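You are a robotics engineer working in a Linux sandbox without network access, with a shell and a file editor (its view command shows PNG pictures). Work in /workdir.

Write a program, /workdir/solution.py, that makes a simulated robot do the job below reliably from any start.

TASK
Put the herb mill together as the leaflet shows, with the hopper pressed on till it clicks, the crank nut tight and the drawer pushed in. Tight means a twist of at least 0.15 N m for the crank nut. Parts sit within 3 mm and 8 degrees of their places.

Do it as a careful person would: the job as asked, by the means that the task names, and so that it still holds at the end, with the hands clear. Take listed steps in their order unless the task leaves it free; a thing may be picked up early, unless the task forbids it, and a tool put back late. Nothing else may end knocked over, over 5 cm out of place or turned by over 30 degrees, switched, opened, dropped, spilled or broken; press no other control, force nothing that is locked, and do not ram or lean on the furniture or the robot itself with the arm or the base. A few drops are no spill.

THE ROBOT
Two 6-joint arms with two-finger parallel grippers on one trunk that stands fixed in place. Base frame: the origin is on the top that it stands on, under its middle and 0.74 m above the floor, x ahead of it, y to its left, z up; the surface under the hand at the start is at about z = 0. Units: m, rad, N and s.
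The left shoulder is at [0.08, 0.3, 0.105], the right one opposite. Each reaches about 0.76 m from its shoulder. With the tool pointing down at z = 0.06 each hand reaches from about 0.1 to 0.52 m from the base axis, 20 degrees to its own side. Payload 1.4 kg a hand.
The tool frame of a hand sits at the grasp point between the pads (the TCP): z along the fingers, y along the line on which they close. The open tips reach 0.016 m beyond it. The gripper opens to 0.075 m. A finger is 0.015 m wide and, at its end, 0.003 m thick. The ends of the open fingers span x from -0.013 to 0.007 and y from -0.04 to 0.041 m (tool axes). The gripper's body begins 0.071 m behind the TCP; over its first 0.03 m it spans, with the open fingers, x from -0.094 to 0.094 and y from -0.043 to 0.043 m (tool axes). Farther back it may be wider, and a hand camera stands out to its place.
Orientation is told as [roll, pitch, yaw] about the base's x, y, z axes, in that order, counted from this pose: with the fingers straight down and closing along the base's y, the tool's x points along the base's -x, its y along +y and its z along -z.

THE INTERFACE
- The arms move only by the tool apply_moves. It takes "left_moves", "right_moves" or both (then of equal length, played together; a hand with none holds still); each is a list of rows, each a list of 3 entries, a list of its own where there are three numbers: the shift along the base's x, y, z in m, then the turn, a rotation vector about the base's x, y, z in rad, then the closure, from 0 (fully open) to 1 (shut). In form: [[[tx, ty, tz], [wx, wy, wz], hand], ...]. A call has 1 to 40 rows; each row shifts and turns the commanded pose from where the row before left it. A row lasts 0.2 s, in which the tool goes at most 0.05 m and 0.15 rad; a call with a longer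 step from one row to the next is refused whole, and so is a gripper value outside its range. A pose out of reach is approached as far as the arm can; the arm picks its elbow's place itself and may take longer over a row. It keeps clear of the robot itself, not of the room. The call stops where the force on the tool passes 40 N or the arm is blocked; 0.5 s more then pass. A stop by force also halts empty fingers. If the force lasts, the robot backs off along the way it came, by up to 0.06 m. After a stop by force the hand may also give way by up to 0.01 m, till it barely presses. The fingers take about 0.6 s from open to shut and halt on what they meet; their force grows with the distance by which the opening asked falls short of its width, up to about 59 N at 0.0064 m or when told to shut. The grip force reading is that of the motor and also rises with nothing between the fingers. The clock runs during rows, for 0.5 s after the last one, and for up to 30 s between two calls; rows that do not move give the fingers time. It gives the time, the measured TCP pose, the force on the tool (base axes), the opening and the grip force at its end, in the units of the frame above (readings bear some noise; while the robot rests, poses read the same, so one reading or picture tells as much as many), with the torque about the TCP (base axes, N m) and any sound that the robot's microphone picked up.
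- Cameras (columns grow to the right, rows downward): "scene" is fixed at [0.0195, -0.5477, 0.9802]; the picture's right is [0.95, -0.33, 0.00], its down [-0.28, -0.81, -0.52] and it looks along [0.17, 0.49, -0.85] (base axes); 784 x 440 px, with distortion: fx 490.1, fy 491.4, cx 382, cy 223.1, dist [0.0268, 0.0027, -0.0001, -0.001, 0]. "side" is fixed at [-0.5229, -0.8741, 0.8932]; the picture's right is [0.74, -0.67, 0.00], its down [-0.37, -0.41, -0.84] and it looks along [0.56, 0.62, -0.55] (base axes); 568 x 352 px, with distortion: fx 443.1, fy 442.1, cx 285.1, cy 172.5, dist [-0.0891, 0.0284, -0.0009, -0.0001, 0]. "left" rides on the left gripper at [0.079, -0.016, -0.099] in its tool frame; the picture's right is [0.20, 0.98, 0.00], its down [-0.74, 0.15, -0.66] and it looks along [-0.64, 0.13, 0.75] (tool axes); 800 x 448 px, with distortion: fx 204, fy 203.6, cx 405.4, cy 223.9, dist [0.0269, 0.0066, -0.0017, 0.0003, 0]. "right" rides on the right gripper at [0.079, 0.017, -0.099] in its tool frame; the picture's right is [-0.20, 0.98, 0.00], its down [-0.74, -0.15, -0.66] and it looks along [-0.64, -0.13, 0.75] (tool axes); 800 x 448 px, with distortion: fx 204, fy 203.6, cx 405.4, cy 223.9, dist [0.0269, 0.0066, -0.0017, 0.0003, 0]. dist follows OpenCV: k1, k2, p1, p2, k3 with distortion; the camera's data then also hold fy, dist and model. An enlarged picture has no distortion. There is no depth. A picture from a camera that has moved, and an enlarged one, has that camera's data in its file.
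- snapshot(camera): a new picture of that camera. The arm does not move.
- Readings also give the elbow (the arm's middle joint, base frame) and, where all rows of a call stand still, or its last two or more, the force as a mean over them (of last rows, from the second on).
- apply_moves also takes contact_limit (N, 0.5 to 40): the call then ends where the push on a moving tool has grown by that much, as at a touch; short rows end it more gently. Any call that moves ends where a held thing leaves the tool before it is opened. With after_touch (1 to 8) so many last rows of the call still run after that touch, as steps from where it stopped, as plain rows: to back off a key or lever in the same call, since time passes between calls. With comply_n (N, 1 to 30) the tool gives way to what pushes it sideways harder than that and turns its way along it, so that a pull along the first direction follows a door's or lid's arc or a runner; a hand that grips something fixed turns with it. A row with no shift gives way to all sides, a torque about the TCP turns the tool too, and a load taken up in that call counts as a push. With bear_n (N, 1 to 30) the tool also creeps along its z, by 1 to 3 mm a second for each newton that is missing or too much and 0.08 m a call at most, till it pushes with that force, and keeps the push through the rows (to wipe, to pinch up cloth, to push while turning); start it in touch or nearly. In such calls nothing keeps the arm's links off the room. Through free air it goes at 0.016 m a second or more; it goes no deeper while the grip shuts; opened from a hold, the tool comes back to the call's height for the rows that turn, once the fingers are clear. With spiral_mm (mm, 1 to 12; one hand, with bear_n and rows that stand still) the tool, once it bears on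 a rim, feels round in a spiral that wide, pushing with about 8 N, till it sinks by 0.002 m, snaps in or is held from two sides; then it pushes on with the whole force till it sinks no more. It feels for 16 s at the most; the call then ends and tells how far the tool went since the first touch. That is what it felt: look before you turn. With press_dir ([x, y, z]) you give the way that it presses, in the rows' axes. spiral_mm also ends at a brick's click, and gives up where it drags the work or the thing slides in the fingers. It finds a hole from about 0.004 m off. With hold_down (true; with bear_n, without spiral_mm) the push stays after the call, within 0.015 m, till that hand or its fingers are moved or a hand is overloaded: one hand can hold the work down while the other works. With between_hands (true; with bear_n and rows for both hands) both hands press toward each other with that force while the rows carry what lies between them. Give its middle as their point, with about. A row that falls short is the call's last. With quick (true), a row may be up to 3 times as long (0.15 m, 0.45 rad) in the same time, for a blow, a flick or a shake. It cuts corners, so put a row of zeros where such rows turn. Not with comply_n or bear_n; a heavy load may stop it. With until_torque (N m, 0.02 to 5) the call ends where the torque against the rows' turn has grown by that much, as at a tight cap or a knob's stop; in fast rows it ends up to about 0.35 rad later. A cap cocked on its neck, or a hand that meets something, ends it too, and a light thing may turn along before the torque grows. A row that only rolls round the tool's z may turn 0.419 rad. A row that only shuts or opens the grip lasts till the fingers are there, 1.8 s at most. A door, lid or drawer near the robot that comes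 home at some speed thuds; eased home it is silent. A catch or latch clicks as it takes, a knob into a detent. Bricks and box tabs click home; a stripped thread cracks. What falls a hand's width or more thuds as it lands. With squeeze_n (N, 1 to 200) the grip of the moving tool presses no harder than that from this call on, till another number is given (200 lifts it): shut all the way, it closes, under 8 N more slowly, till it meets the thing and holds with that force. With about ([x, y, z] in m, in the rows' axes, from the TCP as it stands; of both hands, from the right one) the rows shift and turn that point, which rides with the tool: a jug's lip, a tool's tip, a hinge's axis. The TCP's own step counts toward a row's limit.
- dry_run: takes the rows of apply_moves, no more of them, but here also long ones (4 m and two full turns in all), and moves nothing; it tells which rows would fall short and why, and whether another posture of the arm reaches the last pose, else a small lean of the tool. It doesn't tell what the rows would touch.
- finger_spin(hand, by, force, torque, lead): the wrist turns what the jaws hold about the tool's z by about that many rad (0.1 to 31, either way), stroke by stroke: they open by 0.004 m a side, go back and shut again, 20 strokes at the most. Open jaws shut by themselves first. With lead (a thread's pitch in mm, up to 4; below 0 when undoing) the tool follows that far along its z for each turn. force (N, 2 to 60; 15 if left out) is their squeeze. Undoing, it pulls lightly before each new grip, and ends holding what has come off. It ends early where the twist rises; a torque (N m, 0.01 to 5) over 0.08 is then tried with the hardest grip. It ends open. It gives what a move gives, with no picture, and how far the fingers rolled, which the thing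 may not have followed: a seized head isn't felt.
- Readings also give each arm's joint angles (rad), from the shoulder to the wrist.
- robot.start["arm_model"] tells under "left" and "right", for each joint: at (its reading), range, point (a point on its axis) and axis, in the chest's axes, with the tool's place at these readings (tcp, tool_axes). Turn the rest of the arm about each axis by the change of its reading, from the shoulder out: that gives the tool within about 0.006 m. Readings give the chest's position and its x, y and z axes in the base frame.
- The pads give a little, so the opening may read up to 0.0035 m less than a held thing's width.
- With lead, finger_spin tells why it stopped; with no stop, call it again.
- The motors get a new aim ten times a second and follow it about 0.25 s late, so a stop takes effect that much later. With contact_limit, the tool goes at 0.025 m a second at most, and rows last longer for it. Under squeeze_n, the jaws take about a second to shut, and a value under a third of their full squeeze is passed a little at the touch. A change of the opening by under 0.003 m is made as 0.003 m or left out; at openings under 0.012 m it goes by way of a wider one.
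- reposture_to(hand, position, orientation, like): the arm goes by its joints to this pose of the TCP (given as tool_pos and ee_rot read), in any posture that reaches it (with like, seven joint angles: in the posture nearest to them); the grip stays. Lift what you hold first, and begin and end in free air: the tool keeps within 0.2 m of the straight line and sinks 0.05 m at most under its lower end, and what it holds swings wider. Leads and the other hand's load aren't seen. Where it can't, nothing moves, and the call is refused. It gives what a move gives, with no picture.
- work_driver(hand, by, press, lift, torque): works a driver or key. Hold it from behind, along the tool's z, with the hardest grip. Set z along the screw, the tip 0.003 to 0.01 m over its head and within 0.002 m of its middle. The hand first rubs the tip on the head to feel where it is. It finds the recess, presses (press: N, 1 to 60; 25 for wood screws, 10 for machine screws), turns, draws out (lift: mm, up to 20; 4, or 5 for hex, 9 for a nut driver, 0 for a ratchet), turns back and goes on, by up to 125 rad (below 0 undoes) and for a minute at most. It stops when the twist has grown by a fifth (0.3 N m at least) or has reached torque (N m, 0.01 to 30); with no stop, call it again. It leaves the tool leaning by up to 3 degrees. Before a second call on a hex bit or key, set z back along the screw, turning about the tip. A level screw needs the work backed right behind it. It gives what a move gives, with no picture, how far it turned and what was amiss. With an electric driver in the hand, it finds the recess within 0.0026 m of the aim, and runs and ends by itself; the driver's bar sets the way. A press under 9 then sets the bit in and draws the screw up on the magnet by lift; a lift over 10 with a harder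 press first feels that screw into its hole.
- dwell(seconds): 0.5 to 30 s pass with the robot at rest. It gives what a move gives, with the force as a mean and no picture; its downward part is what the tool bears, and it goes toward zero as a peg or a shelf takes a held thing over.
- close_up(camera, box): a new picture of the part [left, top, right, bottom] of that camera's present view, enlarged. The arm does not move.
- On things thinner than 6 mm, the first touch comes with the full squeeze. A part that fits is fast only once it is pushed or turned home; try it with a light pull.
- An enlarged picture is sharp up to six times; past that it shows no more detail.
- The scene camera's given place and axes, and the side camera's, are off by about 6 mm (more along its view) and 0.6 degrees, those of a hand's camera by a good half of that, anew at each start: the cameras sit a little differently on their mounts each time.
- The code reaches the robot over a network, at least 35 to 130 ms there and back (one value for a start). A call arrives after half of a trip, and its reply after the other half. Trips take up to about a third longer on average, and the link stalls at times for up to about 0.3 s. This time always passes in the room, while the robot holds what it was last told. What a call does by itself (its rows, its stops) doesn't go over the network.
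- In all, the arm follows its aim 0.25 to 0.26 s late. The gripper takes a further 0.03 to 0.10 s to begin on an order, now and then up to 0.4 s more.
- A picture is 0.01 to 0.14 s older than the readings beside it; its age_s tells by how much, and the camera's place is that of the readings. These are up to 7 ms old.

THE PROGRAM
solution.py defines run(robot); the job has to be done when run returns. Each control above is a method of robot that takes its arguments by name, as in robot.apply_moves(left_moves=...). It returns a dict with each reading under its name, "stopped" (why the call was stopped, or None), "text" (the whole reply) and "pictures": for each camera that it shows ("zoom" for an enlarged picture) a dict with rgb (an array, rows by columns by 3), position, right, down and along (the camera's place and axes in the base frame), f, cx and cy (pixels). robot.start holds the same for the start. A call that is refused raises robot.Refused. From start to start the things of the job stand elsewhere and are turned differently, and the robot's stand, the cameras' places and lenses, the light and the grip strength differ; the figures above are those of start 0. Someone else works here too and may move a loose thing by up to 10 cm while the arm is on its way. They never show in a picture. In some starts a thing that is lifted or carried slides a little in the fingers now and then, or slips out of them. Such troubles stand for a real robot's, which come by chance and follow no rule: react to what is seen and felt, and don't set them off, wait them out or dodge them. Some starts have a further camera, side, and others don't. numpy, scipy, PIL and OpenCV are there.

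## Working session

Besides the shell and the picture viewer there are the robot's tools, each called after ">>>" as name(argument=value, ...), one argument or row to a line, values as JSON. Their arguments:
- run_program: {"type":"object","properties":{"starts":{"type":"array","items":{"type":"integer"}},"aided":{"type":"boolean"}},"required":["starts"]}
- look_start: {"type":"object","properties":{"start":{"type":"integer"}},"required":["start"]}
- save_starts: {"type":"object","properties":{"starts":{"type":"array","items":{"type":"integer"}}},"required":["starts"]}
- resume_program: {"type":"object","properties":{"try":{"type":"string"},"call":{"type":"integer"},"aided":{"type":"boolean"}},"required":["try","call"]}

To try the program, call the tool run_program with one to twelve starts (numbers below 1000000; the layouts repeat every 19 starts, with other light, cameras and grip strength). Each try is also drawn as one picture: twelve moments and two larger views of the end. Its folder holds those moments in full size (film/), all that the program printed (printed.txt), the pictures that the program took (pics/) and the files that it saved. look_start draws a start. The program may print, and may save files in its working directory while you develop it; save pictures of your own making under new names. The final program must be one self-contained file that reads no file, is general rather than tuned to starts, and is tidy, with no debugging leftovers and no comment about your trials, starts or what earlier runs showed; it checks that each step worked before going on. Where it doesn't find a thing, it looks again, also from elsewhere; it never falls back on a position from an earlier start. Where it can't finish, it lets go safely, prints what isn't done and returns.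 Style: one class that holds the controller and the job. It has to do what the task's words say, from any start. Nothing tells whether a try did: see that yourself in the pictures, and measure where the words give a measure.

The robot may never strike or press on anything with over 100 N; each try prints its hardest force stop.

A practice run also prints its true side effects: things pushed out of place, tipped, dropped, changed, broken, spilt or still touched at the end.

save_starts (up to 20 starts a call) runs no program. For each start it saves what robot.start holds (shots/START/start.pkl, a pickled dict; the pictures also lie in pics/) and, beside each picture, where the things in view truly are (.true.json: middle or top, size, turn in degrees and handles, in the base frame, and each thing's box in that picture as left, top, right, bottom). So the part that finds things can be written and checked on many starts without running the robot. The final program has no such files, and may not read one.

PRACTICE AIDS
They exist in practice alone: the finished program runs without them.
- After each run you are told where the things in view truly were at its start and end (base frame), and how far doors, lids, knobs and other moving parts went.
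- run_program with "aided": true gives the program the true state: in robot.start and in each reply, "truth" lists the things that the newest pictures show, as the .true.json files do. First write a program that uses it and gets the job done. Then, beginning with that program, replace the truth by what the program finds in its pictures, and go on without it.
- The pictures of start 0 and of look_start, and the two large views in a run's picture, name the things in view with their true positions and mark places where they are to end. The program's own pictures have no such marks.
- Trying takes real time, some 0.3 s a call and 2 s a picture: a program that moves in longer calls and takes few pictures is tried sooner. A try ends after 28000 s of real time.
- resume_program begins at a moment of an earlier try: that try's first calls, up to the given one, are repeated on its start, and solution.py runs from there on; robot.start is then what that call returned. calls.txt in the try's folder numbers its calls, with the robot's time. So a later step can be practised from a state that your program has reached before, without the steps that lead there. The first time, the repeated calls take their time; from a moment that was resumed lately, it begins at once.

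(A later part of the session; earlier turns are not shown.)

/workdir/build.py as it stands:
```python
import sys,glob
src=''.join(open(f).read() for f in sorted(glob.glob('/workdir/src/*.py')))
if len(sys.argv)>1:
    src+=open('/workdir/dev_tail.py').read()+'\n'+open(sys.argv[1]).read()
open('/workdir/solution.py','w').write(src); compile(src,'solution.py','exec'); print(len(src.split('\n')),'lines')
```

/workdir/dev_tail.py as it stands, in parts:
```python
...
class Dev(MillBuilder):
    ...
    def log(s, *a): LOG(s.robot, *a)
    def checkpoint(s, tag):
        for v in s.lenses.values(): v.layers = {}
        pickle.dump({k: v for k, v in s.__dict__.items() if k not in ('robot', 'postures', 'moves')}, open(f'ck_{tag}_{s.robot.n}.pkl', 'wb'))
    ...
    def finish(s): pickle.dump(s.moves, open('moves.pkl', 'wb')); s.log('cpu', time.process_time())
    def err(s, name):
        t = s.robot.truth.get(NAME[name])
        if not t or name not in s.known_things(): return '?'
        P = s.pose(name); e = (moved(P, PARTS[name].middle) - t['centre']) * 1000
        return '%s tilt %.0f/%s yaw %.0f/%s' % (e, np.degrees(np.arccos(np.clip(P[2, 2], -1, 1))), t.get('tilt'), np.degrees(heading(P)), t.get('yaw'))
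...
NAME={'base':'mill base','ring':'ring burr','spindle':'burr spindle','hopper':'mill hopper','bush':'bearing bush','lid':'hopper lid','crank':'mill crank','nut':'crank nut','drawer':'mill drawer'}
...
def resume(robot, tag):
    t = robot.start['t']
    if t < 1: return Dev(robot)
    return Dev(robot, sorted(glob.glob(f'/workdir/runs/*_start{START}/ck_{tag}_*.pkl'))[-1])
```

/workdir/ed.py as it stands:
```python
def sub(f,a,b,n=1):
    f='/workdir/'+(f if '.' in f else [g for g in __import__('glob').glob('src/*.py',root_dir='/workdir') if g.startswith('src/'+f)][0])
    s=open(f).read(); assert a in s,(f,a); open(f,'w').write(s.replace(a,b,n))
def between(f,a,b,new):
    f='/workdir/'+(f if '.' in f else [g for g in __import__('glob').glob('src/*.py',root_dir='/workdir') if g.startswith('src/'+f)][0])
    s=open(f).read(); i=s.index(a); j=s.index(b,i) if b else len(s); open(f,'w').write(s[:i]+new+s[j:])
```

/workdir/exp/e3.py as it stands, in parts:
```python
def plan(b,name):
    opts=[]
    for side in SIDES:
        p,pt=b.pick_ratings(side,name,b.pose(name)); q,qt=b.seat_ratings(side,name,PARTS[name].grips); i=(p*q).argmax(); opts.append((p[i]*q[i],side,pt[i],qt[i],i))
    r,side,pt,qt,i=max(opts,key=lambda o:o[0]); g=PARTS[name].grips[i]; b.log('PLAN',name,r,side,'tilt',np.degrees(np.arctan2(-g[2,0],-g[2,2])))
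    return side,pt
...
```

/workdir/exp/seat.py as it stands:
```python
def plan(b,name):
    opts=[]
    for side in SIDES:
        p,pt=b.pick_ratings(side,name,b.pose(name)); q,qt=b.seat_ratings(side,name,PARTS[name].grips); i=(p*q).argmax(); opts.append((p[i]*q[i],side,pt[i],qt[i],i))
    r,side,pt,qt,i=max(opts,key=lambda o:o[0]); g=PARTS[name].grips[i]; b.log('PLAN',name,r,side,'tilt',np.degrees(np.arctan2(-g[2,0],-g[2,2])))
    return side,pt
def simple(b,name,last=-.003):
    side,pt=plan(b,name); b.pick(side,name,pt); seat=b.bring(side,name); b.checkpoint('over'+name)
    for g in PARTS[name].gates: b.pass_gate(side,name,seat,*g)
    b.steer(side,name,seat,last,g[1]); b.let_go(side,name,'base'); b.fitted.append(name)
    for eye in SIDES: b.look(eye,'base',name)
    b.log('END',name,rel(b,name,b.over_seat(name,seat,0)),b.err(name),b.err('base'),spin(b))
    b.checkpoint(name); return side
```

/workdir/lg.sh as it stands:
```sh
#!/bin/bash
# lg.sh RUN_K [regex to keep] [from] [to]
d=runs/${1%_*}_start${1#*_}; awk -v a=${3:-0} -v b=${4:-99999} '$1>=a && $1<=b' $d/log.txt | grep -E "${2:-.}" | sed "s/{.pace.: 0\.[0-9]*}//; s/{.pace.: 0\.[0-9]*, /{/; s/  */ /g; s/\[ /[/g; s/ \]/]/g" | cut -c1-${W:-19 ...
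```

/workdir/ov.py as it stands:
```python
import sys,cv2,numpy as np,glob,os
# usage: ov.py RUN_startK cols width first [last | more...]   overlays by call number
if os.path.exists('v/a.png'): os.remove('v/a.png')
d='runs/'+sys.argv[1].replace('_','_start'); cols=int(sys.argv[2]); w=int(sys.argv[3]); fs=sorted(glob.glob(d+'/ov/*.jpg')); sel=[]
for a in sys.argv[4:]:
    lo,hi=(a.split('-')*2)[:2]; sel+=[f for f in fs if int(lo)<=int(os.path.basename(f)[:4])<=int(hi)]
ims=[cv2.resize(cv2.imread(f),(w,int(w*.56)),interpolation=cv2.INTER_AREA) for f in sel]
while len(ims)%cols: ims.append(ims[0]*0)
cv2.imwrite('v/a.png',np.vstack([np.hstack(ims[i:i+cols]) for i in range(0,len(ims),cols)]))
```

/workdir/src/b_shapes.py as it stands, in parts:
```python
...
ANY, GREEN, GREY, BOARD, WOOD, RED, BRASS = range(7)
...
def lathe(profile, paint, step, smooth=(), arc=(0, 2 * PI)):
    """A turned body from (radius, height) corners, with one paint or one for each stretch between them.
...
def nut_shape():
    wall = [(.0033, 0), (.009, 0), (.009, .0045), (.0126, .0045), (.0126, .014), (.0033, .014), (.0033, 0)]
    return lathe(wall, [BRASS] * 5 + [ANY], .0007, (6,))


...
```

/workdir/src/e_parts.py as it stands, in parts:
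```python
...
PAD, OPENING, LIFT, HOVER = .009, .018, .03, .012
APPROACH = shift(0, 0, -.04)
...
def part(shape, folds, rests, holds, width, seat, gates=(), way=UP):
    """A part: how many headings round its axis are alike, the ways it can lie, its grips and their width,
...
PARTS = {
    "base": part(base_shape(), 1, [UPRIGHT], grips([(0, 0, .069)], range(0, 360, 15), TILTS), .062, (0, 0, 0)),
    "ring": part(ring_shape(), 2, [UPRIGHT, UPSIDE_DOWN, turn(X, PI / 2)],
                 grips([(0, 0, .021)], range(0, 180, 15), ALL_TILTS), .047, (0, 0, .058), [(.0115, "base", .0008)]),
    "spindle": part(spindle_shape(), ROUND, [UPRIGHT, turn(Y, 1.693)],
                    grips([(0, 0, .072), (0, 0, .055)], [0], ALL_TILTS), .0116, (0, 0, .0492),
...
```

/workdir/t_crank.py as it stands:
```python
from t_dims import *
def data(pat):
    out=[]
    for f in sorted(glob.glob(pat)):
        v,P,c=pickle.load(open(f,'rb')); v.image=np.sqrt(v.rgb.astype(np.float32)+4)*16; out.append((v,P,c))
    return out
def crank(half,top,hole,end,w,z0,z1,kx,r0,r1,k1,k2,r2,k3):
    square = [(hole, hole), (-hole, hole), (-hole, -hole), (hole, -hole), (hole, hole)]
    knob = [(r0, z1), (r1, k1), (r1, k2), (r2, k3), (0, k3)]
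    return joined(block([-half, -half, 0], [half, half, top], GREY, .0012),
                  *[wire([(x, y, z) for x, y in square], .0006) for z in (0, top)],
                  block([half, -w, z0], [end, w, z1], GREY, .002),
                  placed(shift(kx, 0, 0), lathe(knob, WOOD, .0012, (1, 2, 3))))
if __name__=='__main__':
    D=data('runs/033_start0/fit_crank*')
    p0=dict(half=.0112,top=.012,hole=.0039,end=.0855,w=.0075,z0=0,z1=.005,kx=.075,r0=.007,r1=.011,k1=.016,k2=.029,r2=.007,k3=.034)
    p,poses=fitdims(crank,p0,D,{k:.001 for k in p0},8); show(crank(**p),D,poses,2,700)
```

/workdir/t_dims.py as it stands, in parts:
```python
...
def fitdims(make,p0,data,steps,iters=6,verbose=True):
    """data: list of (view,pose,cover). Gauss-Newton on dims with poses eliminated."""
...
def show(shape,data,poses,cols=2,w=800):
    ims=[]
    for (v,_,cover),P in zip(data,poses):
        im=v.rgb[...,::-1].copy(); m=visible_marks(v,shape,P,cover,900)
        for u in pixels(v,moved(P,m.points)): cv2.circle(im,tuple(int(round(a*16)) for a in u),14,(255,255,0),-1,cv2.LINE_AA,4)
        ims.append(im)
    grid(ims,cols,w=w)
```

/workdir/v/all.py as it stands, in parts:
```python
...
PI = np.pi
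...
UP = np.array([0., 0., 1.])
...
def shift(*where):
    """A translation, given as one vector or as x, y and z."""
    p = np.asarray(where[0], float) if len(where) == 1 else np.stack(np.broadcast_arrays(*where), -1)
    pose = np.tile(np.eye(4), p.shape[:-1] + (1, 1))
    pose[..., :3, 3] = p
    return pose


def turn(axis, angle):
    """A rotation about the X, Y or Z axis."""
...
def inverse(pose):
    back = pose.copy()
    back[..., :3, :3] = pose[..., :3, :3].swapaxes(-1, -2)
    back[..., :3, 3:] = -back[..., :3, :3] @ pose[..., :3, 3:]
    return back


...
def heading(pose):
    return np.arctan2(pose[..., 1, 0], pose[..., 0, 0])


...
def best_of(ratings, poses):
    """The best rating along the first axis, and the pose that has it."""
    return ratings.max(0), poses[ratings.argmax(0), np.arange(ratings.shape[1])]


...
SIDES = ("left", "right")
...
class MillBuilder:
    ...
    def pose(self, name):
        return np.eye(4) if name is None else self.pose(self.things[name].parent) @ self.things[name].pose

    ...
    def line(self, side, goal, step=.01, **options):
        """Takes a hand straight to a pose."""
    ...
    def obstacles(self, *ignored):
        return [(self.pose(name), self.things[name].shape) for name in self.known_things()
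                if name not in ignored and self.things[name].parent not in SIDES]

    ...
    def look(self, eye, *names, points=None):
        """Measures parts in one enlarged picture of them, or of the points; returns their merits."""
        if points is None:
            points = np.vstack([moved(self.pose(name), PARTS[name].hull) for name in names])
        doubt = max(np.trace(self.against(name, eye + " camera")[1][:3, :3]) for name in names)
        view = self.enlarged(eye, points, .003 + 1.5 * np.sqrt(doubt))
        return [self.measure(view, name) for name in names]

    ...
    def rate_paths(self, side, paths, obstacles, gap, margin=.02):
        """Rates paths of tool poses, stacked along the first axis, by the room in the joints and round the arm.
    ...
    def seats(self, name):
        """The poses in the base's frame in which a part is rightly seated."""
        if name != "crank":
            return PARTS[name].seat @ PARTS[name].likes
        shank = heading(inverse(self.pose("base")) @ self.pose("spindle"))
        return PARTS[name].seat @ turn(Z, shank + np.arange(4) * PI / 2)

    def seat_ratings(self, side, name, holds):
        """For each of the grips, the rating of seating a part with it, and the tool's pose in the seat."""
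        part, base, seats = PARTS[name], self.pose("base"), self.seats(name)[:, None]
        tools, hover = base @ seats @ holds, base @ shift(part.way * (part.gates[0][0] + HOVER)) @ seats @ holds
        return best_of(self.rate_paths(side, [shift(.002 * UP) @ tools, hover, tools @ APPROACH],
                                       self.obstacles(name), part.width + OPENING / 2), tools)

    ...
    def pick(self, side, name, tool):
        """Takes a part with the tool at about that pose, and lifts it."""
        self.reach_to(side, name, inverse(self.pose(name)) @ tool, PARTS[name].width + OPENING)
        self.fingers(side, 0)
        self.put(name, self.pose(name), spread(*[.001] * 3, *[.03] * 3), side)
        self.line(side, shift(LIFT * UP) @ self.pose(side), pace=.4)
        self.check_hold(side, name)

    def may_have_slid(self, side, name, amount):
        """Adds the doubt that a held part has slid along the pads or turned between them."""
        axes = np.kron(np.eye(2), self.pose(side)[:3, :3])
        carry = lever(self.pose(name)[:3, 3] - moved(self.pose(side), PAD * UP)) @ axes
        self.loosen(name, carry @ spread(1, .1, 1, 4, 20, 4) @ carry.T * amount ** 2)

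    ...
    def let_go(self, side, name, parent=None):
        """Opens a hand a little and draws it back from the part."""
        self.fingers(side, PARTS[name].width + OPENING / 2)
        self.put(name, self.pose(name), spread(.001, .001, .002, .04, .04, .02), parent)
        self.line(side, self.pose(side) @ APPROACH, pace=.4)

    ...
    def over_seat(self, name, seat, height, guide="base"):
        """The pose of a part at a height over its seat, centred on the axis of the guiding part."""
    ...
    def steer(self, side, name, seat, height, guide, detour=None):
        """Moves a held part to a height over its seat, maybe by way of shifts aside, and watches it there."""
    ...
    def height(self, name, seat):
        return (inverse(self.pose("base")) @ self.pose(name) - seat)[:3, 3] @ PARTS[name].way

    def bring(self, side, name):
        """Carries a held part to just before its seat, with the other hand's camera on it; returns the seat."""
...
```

View /workdir/v/a.png

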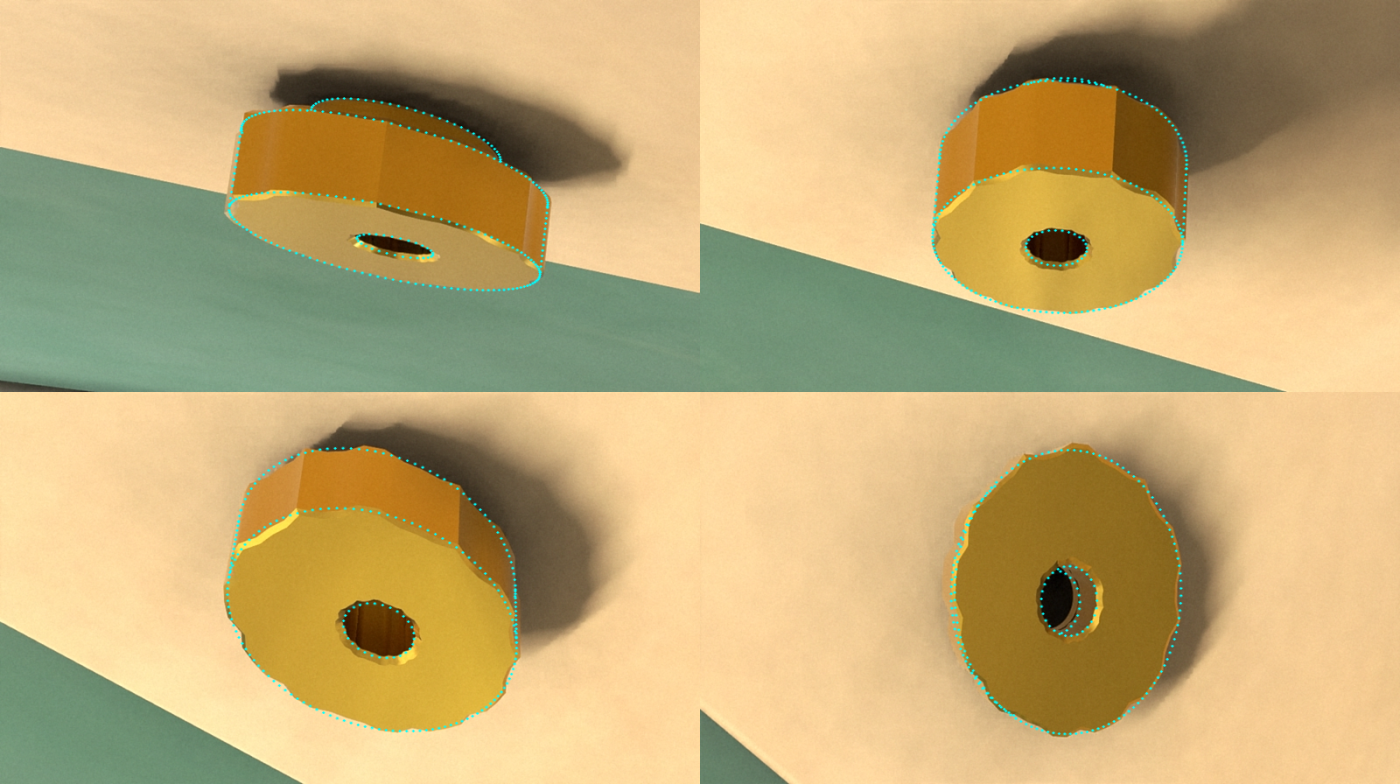

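```bash
cd /workdir; python3 - <<'E'
from ed import *
sub('b','wall = [(.0033, 0), (.009, 0), (.009, .0045), (.0126, .0045), (.0126, .014), (.0033, .014), (.0033, 0)]','wall = [(.0032, 0), (.0087, 0), (.0087, .0043), (.0128, .0043), (.0128, .0138), (.0032, .0138), (.0032, 0)]')
sub('i','''        return best_of(self.rate_paths(side, [shift(.002 * UP) @ tools, hover, tools @ APPROACH],
                                       self.obstacles(name), part.width + OPENING / 2), tools)''','''        turned = [base @ seats @ turn(Z, -angle) @ holds for angle in (.5, 1, 1.5) if name == "nut"]
        return best_of(self.rate_paths(side, [shift(.002 * UP) @ tools, hover, *turned, tools @ APPROACH],
                                       self.obstacles(name), part.width + OPENING / 2), tools)''')
open('src/j_nut.py','w').write('''
    # ------------------------------------------------------------ the nut

    def longest_stroke(self, side, nut, holds):
        """The longest run of tool poses, in the nut's frame, in which a hand can turn it clockwise."""
        strokes = turn(Z, -np.arange(96) * PI / 24)[:, None] @ holds
        good = self.rate_paths(side, [nut @ strokes], self.obstacles("nut"), PARTS["nut"].width + OPENING / 2, 0) > .2
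        lengths = np.zeros(good.shape, int)
        for k in range(1, len(good)):
            lengths[k] = (lengths[k - 1] + 1) * good[k]
        last, hold = np.unravel_index(lengths.argmax(), lengths.shape)
        return strokes[last + 1 - lengths.max():last + 1, hold]
''')
E
cat > exp/r3.py <<'E'
def run(robot):
    b=resume(robot,'crank'); name='nut'
    try:
        for side in SIDES: b.log('PLAN',side,len(s:=b.longest_stroke(side,b.over_seat('nut',b.seats('nut')[0],.013),PARTS['nut'].grips))*7.5,np.degrees(np.arccos(-s[0][2,2])))
        side,pt=plan(b,name); b.pick(side,name,pt); seat=b.bring(side,name); b.checkpoint('overnut')
        gate=.0135
        for _ in range(4):
            if b.steer(side,name,seat,gate+.003,'spindle')[0]<.0006: break
        b.checkpoint('atnut')
        for h in (-.003,-.008): b.steer(side,name,seat,gate+h,'spindle'); b.log('END',b.err('nut'),b.err('crank'))
        b.checkpoint('onnut')
    finally: b.finish()
E
cat exp/seat.py exp/r3.py > exp/e3.py; python3 build.py exp/e3.py
```

```text
1785 lines
```

>>> resume_program(
  try="032_start0",
  call=431,
  aided=true,
)

```text
start 0: the program ran to its end; ended at 530 s after 29 calls; force stops 0; side effects: mill nut is still touched; picture: runs/034_start0/film.png
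truly, at the start (base frame, m): mill base middle [0.356, -0.025, 0.035], turned -60.0 degrees; ring burr middle [0.2, 0.041, 0.012], turned -126.0 degrees; burr spindle middle [0.13, 0.167, 0.056], turned 5.0 degrees; bearing bush middle [0.327, -0.212, 0.018], turned -63.0 degrees; hopper lid middle [0.378, -0.376, 0.019], turned 75.0 degrees; mill crank middle [0.145, -0.132, 0.017], turned 58.0 degrees; mill drawer middle [0.37, 0.364, 0.027], turned 150.0 degrees; mill hopper middle [0.253, 0.221, 0.038], turned -71.0 degrees; crank nut middle [0.293, -0.415, 0.015], turned -161.0 degrees; parts board middle [0.316, 0.277, 0.009], turned -90.0 degrees; parts board middle [0.318, -0.303, 0.004], turned -90.0 degrees; leaflet middle [0.578, -0.012, 0.133], turned -90.0 degrees
truly, at the end (base frame, m): mill base middle [0.356, -0.025, 0.035], turned -60.0 degrees; burr spindle middle [0.367, -0.02, 0.106], turned -27.0 degrees; hopper lid middle [0.366, -0.019, 0.123], turned 134.0 degrees; mill crank middle [0.332, -0.002, 0.151], turned 153.0 degrees; mill drawer middle [0.37, 0.364, 0.027], turned 150.0 degrees; mill hopper middle [0.366, -0.019, 0.088], turned -105.0 degrees; crank nut middle [0.367, -0.02, 0.161], turned -42.0 degrees; leaflet middle [0.578, -0.012, 0.133], turned -90.0 degrees; parts board middle [0.316, 0.277, 0.009], turned -90.0 degrees; parts board middle [0.318, -0.303, 0.004], turned -90.0 degrees
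```

```bash
cd /workdir; W=210 ./lg.sh 034_0 'PLAN|WATCH|REPLY|END|drive'; python3 ov.py 034_0 4 400 450-480
```

```text
 431 0.0 PLAN left 142.5 52.50000000000001
 431 0.0 PLAN right 142.5 52.50000000000001
 431 0.0 PLAN nut 0.8127124501107466 right tilt 37.50000000000001
 433 500.9 drive right by [-168.8 -187.5 -241.8] to [267. -397.1 61.4] err [-0.1 0.9 -0.2 4.3 1. 0.7] dq [1.2 0.7 -1.1 3.5 -2.9 2.7] F [2.1 0.3 1.1] 
 435 502.5 drive right by [10.9 -10.5 -20.8] to [278.2 -407.5 41.4] err [-0.3 0.1 1.5 5.4 -2. 3.7] dq [-6.4 -5.5 -4.2 8.3 -10.5 -5.1] F [0.6 0.6 2.7] 
 437 503.8 drive right by [6.3 -6.6 -12.3] to [284.4 -413.7 30.5] err [0.3 0.6 0.5 -3.7 -2.2 6.9] dq [3.4 -4.7 2.4 -2.1 0.1 -4.5] F [-0.2 1.9 2.1] 
 439 505.0 drive right by [0.8 -1.8 -3.4] to [285.9 -415.3 28.] err [0.6 -0.1 1. -6.2 -0.2 0.4] dq [5.5 -0.6 -2. 0.6 7.6 0.8] F [-0.3 0.3 2.2] 
 441 508.1 drive right by [0. 0. 30.] to [286.4 -416.6 58.9] err [-3.3 0.6 -4.1 7.2 17.7 -3.3] dq [-2.5 7.2 4.6 7.5 0. 1.1] F [0.8 1.5 -3.5] 
 443 512.0 drive left by [-95.2 319.5 67.2] to [253.7 299.7 260.1] err [1.4 -1.9 -1.7 -4.8 -11.1 -2.3] dq [-7.2 -9.7 17.6 -19.1 0.8 -6.9] F [2.2 -2.5 2.8] 
 444 515.2 drive left by [103.1 -209. -126.3] to [358.2 88.8 132.1] err [-0.8 0.2 -0.8 3.3 -8.6 -4.5] dq [-2.3 -6. 8.5 -7.6 -5.1 3.9] F [-4.8 2.5 -1.7] 
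 445 522.8 drive right by [81.6 387.7 151.2] to [365.3 -28.9 207.3] err [3.4 -0.5 -3.5 -6.3 0.6 -10.9] dq [-3.1 8.2 2.2 -7.9 8. 4.8] F [-4.1 -2.9 -4.7] 
 448 522.8 WATCH nut h 25.5 -> 33.4 aside 6.7 off [4.2 -4.7 7.9 -17.7 -4.3 -16.2] sd [0.3 0.4 0.2 10.1 10.4 43.] gap 25.1 tip [-0.8 -0.8 161.4] yaw -25
 449 524.9 drive right by [-4. 4.3 -17.] to [364.5 -27.9 188.] err [1.5 1.2 -2.1 -4.8 -4.4 3.5] dq [2.5 6.8 -1.1 -4.7 5.1 -4.5] F [4.9 3.4 2.3] {'free': True}
 451 524.9 WATCH nut h 16.5 -> 15.2 aside 1.0 off [0.3 -0.6 -1.3 -11.6 -3.8 1.1] sd [0.2 0.3 0.2 9.3 9.2 41.2] gap 25.1 tip [-1. -0.7 161.4] yaw -25
 452 526.5 drive right by [-0.2 0.4 1.3] to [364.5 -27.5 187.9] err [1. 0.2 -0.6 -0.1 -1.3 -3.] dq [-0.3 1.5 1. -4.3 2.1 2.] F [4.1 4. 2.3] {'free': np.True_}
 454 526.5 WATCH nut h 16.5 -> 16.8 aside 0.5 off [0. 0.4 0.3 -3.7 -2.4 -1.2] sd [0.2 0.3 0.2 8.9 8.3 40.1] gap 25.1 tip [-0.9 -0.8 161.3] yaw -26
 455 527.9 drive right by [0.1 -0.5 -6.3] to [364.4 -27.7 181.9] err [0.2 -0.3 -1. -2.1 -1.7 -2.7] dq [0.5 -1.6 5.5 -4.7 4. 1.5] F [4.5 3.8 2.3] {'free': False}
 457 527.9 WATCH nut h 10.5 -> 10.6 aside 0.4 off [-0.2 0. 0.1 6.8 -2.8 -2.6] sd [0.2 0.3 0.2 10.5 8.9 39.9] gap 25.1 tip [-1.2 -0.8 161.3] yaw -26
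 457 527.9 END [0.8 -3.4 -0.3] tilt 1/1 yaw 119/-42.0 [2.6 -5.6 0.9] tilt 3/5 yaw 155/153.0
 458 529.5 drive right by [0.3 0.1 -5.] to [364.1 -27.8 176.9] err [2.3 -0.4 -1.5 2.6 -3.1 -1.8] dq [-4.5 1.9 4.9 -9.9 -1.5 -2.4] F [-1.2 1.1 2.5] {'free': False}
 460 529.5 WATCH nut h 5.5 -> 4.4 aside 1.4 off [1.1 0.2 -1.1 10.1 -7.5 -1.5] sd [0.4 0.6 0.4 10.9 9.3 39.8] gap 25.1 tip [-0.7 -1. 161.3] yaw -26
 460 529.5 END [0.1 -2.8 0.5] tilt 1/0 yaw 119/-42.0 [0.6 -5.6 -0.2] tilt 3/4 yaw 155/153.0
```

View /workdir/v/a.png

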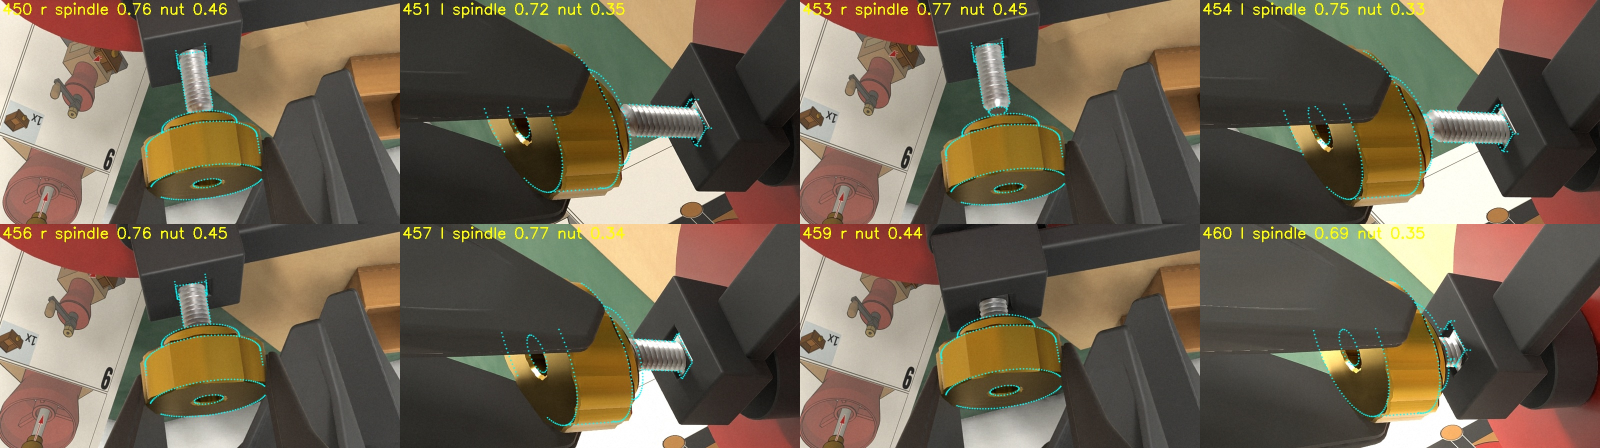

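```bash
cd /workdir; cat > exp/r3.py <<'E'
def run(robot):
    b=resume(robot,'onnut'); name='nut'; side='right'; b.keep=['nut']
    def status(tag):
        r=b.robot.last; t=b.robot.truth
        b.log('END',tag,'h %.1f'%(b.height('nut',PARTS['nut'].seat)*1000),[(t[NAME[n]]['centre'][2],t[NAME[n]]['yaw'],t[NAME[n]]['tilt']) for n in ('nut','crank')],{k:v for k,v in t[NAME['nut']].items() if k not in ('name','centre','size','yaw','tilt','box','foot_top_z')})
    try:
        seat=inverse(b.pose('base'))@b.pose('nut'); seat=PARTS['nut'].seat@turn(Z,heading(seat))
        for h in (.002,-.002): b.steer(side,name,seat,h,'spindle'); status('down')
        h=b.height('nut',seat)
        for k in range(1,9):
            tool=b.over_seat('nut',seat@turn(Z,-.2*k),h-.002,'spindle')@inverse(b.things['nut'].pose)
            r=b.line(side,tool,pace=.3,free=False); b.log('END moment',np.array(r[side+'_moment'])*100)
            if k%2==0: b.may_have_slid(side,'nut',.001); b.look('left','nut'); status('turn')
        b.let_go(side,'nut','base'); b.look(side,'nut'); b.look('left','nut'); status('free'); b.checkpoint('nut')
    finally: b.finish()
E
cat exp/seat.py exp/r3.py > exp/e3.py; python3 build.py exp/e3.py
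```

```text
1788 lines
```

>>> resume_program(
  try="034_start0",
  call=460,
  aided=true,
)

```text
start 0: the program ran to its end; ended at 557 s after 22 calls; force stops 0; side effects: mill crank is still touched; picture: runs/035_start0/film.png
truly, at the start (base frame, m): mill base middle [0.356, -0.025, 0.035], turned -60.0 degrees; ring burr middle [0.2, 0.041, 0.012], turned -126.0 degrees; burr spindle middle [0.13, 0.167, 0.056], turned 5.0 degrees; bearing bush middle [0.327, -0.212, 0.018], turned -63.0 degrees; hopper lid middle [0.378, -0.376, 0.019], turned 75.0 degrees; mill crank middle [0.145, -0.132, 0.017], turned 58.0 degrees; mill drawer middle [0.37, 0.364, 0.027], turned 150.0 degrees; mill hopper middle [0.253, 0.221, 0.038], turned -71.0 degrees; crank nut middle [0.293, -0.415, 0.015], turned -161.0 degrees; parts board middle [0.316, 0.277, 0.009], turned -90.0 degrees; parts board middle [0.318, -0.303, 0.004], turned -90.0 degrees; leaflet middle [0.578, -0.012, 0.133], turned -90.0 degrees
truly, at the end (base frame, m): mill base middle [0.356, -0.025, 0.035], turned -60.0 degrees; burr spindle middle [0.366, -0.02, 0.107], turned -92.0 degrees; hopper lid middle [0.366, -0.019, 0.123], turned 134.0 degrees; mill crank middle [0.366, 0.018, 0.152], turned 89.0 degrees; mill drawer middle [0.37, 0.364, 0.027], turned 150.0 degrees; mill hopper middle [0.366, -0.019, 0.088], turned -105.0 degrees; crank nut middle [0.366, -0.021, 0.161], turned -137.0 degrees; parts board middle [0.316, 0.277, 0.009], turned -90.0 degrees; leaflet middle [0.578, -0.012, 0.133], turned -90.0 degrees; parts board middle [0.318, -0.303, 0.004], turned -90.0 degrees
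```

```bash
cd /workdir; W=210 ./lg.sh 035_0 'PLAN|WATCH|REPLY|END|drive'; python3 ov.py 035_0 4 400 450-490
```

```text
 461 531.2 drive right by [-1. 0. -2.3] to [364.2 -28.2 173.6] err [2.1 0.4 2. 7.6 -12.4 2.4] dq [-2.3 -3.7 0.8 -9.7 -1.3 -5.] F [-3.5 -3.5 -3.7] {'free': False}
 463 531.2 WATCH nut h 2.0 -> 4.4 aside 2.0 off [1.3 1. 2.4 10. -12.5 2.7] sd [0.5 0.7 0.4 11.4 9.8 39.8] gap 25.1 tip [-0.8 -0.8 161.3] yaw -26
 463 531.2 END down h 4.4 [(0.161, -45.0, 1), (0.151, 153.0, 4)] {}
 464 532.9 drive right by [-1.1 -0.7 -6.3] to [364.1 -28.7 169.6] err [2.8 1.7 5.3 11.8 -12. -2.9] dq [-1.5 -0.7 -13.8 -3.1 -1.4 2.6] F [2.2 -0.1 7.5] {'free': False}
 466 532.9 WATCH nut h -2.0 -> 4.2 aside 2.1 off [1.5 1.2 6.2 8.2 -8.3 -1.6] sd [0.5 0.8 0.5 11.7 10.2 39.8] gap 25.1 tip [-1. -0.1 161.2] yaw -26
 466 532.9 END down h 4.2 [(0.161, -45.0, 1), (0.151, 153.0, 4)] {}
 467 535.7 drive right by [-2.4 -0.5 -1.9] to [363.5 -27.7 173.7] err [2.8 2.2 1.3 3.8 -13.9 6.1] dq [1.6 3.5 -5.1 -9.9 2.2 -7.1] F [5.4 3.6 3.3] {'free': False}
 467 535.7 END moment [-4. -4. 8.]
 468 538.1 drive right by [-3.8 -1.4 -1.3] to [362.5 -27. 173.7] err [3.7 1.9 1.2 4. -13.5 4.5] dq [-0.9 5.3 -5.7 -11.5 1.5 -7.8] F [4.4 3.7 2.] {'free': False}
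 468 538.1 END moment [-1. -6. 7.]
 469 538.1 END turn h 2.9 [(0.161, -68.0, 1), (0.151, 131.0, 4)] {}
 470 540.7 drive right by [-3.7 1.9 -0.8] to [362.6 -25.1 173.4] err [1.9 -0.8 0.8 -5.6 -11.6 -4.6] dq [1.1 -0.5 -0.5 -3.9 13. -2.8] F [3.8 0.7 0.6] {'free': False}
 470 540.7 END moment [-6. 0. 7.]
 471 543.0 drive right by [-2.4 1.7 -0.8] to [362.1 -24.2 173.4] err [2.3 -0.8 1. -4.3 -10.4 -5.3] dq [-0.7 0.9 -2.4 -3.2 11.1 -2.6] F [-1.8 -4.7 -2.] {'free': False}
 471 543.0 END moment [0. -14. 4.]
 472 543.0 END turn h 3.8 [(0.161, -91.0, 1), (0.151, 108.0, 4)] {}
 473 545.6 drive right by [-1.8 2.4 -1.7] to [362.3 -23.1 172.9] err [1.3 -1.9 1.9 -10. -4. 2.5] dq [-2.5 1.5 -9.4 9.5 5.2 -10.1] F [-1.8 -3.7 -2.2] {'free': False}
 473 545.6 END moment [-5. -5. 8.]
 474 548.0 drive right by [-1.4 2.9 -1.9] to [362.2 -22.1 172.9] err [1.6 -2. 2.1 -7.5 -0.2 -8.5] dq [-3.7 6. -16.5 16.9 6.7 1.8] F [-1.9 -5.1 -2.7] {'free': False}
 474 548.0 END moment [-2. -8. 11.]
 475 548.0 END turn h 3.1 [(0.161, -115.0, 1), (0.151, 99.0, 3)] {}
 476 550.6 drive right by [-1.4 3.9 -1.] to [362.3 -21.1 172.9] err [-0.2 -2.7 1.2 -10.6 -5.7 -3.5] dq [0.9 -3.3 0.7 7.1 11.9 -0.5] F [-0.3 -5.4 -2.] {'free': False}
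 476 550.6 END moment [-3. -5. 11.]
 477 552.9 drive right by [0.4 3.6 -1.2] to [362.6 -20.2 172.9] err [-0.4 -2.5 1.8 -6.6 -2.1 -4.7] dq [-0.6 -2.4 -3.5 11.6 6.6 3.] F [-1.8 -6.5 -3.1] {'free': False}
 477 552.9 END moment [-3. -1. 12.]
 478 552.9 END turn h 3.0 [(0.161, -138.0, 1), (0.152, 89.0, 3)] {}
 480 556.9 drive right by [-23.9 7.7 31.1] to [339.6 -16. 205.7] err [-4.2 1.2 -2.8 3.2 20.3 0.8] dq [3.2 2.6 1.3 9.5 -17.6 7.8] F [-2.9 -5.6 -4.1] 
 482 556.9 END free h 2.7 [(0.161, -137.0, 1), (0.152, 89.0, 3)] {}
```

View /workdir/v/a.png

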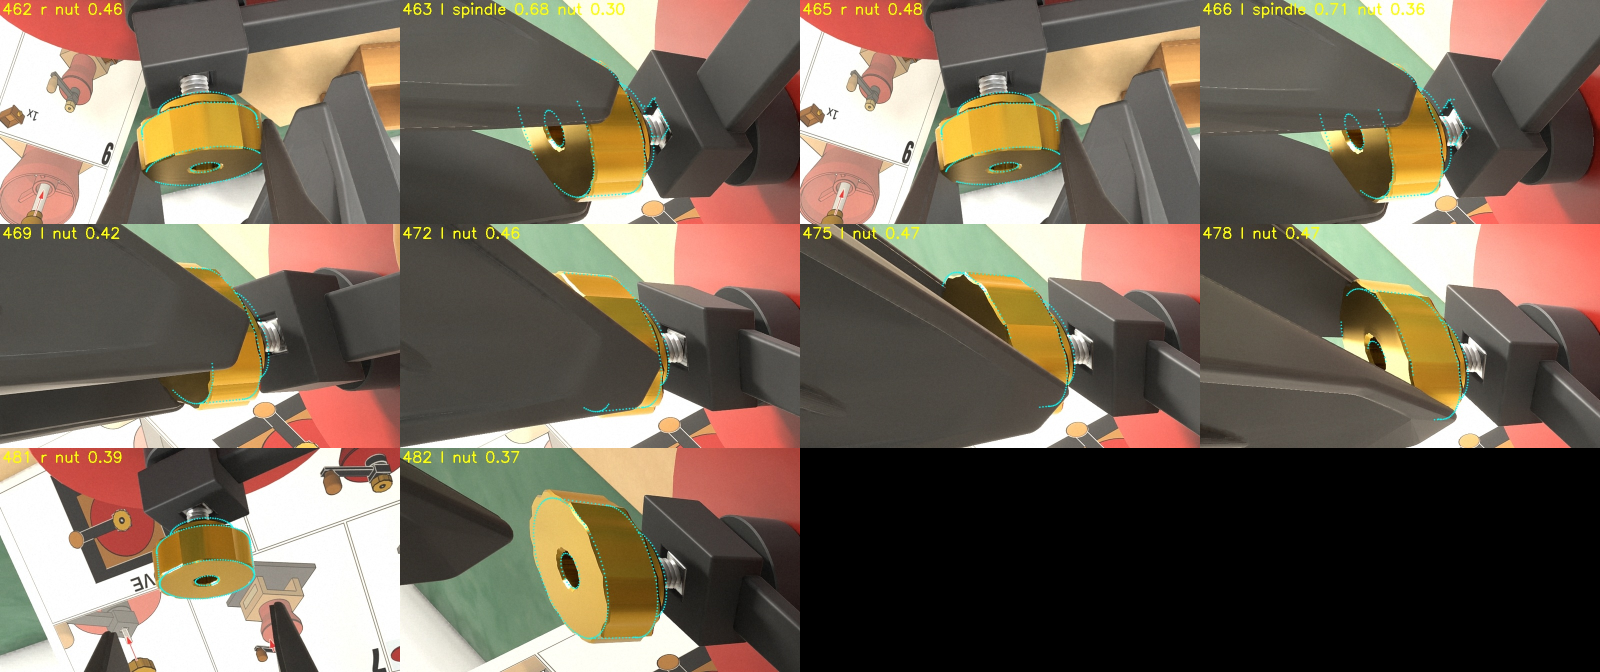

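```bash
cd /workdir; cat > t_nut.py <<'E'
from t_crank import *
def nut(r0,r1,h1,r2,h2,r3):
    wall = [(r0, 0), (r1, 0), (r1, h1), (r2, h1), (r2, h2), (r3, h2), (r0, 0)]
    return lathe(wall, [BRASS] * 5 + [ANY], .0007, (6,))
D=data('runs/033_start0/fit_nut*')+data('runs/035_start0/fit_nut_046[26]*')+data('runs/035_start0/fit_nut_048*')
p0=dict(r0=.0033,r1=.0085,h1=.004,r2=.0132,h2=.0132,r3=.0033)
p,poses=fitdims(nut,p0,D,{k:.0005 for k in p0 if k!='r2'},10); show(nut(**p),D,poses,4,400); print(p)
E
python3 t_nut.py | sed 's/np.float64//g'
```

```text
0 [(0.65), (0.9), (0.84), (0.85), (0.64), (0.61), (0.67), (0.62)] {'r0': (3.04), 'r1': (8.32), 'h1': (3.98), 'h2': (13.3), 'r3': (3.19)}
9 [(0.67), (0.82), (0.73), (0.81), (0.66), (0.6), (0.6), (0.56)] {'r0': (3.3), 'r1': (8.5), 'h1': (3.98), 'h2': (13.22), 'r3': (3.21)}
{'r0': (0.0033), 'r1': (0.0085), 'h1': (0.003978974250887278), 'r2': 0.0132, 'h2': (0.013218462090106098), 'r3': (0.003207550928609382)}
```

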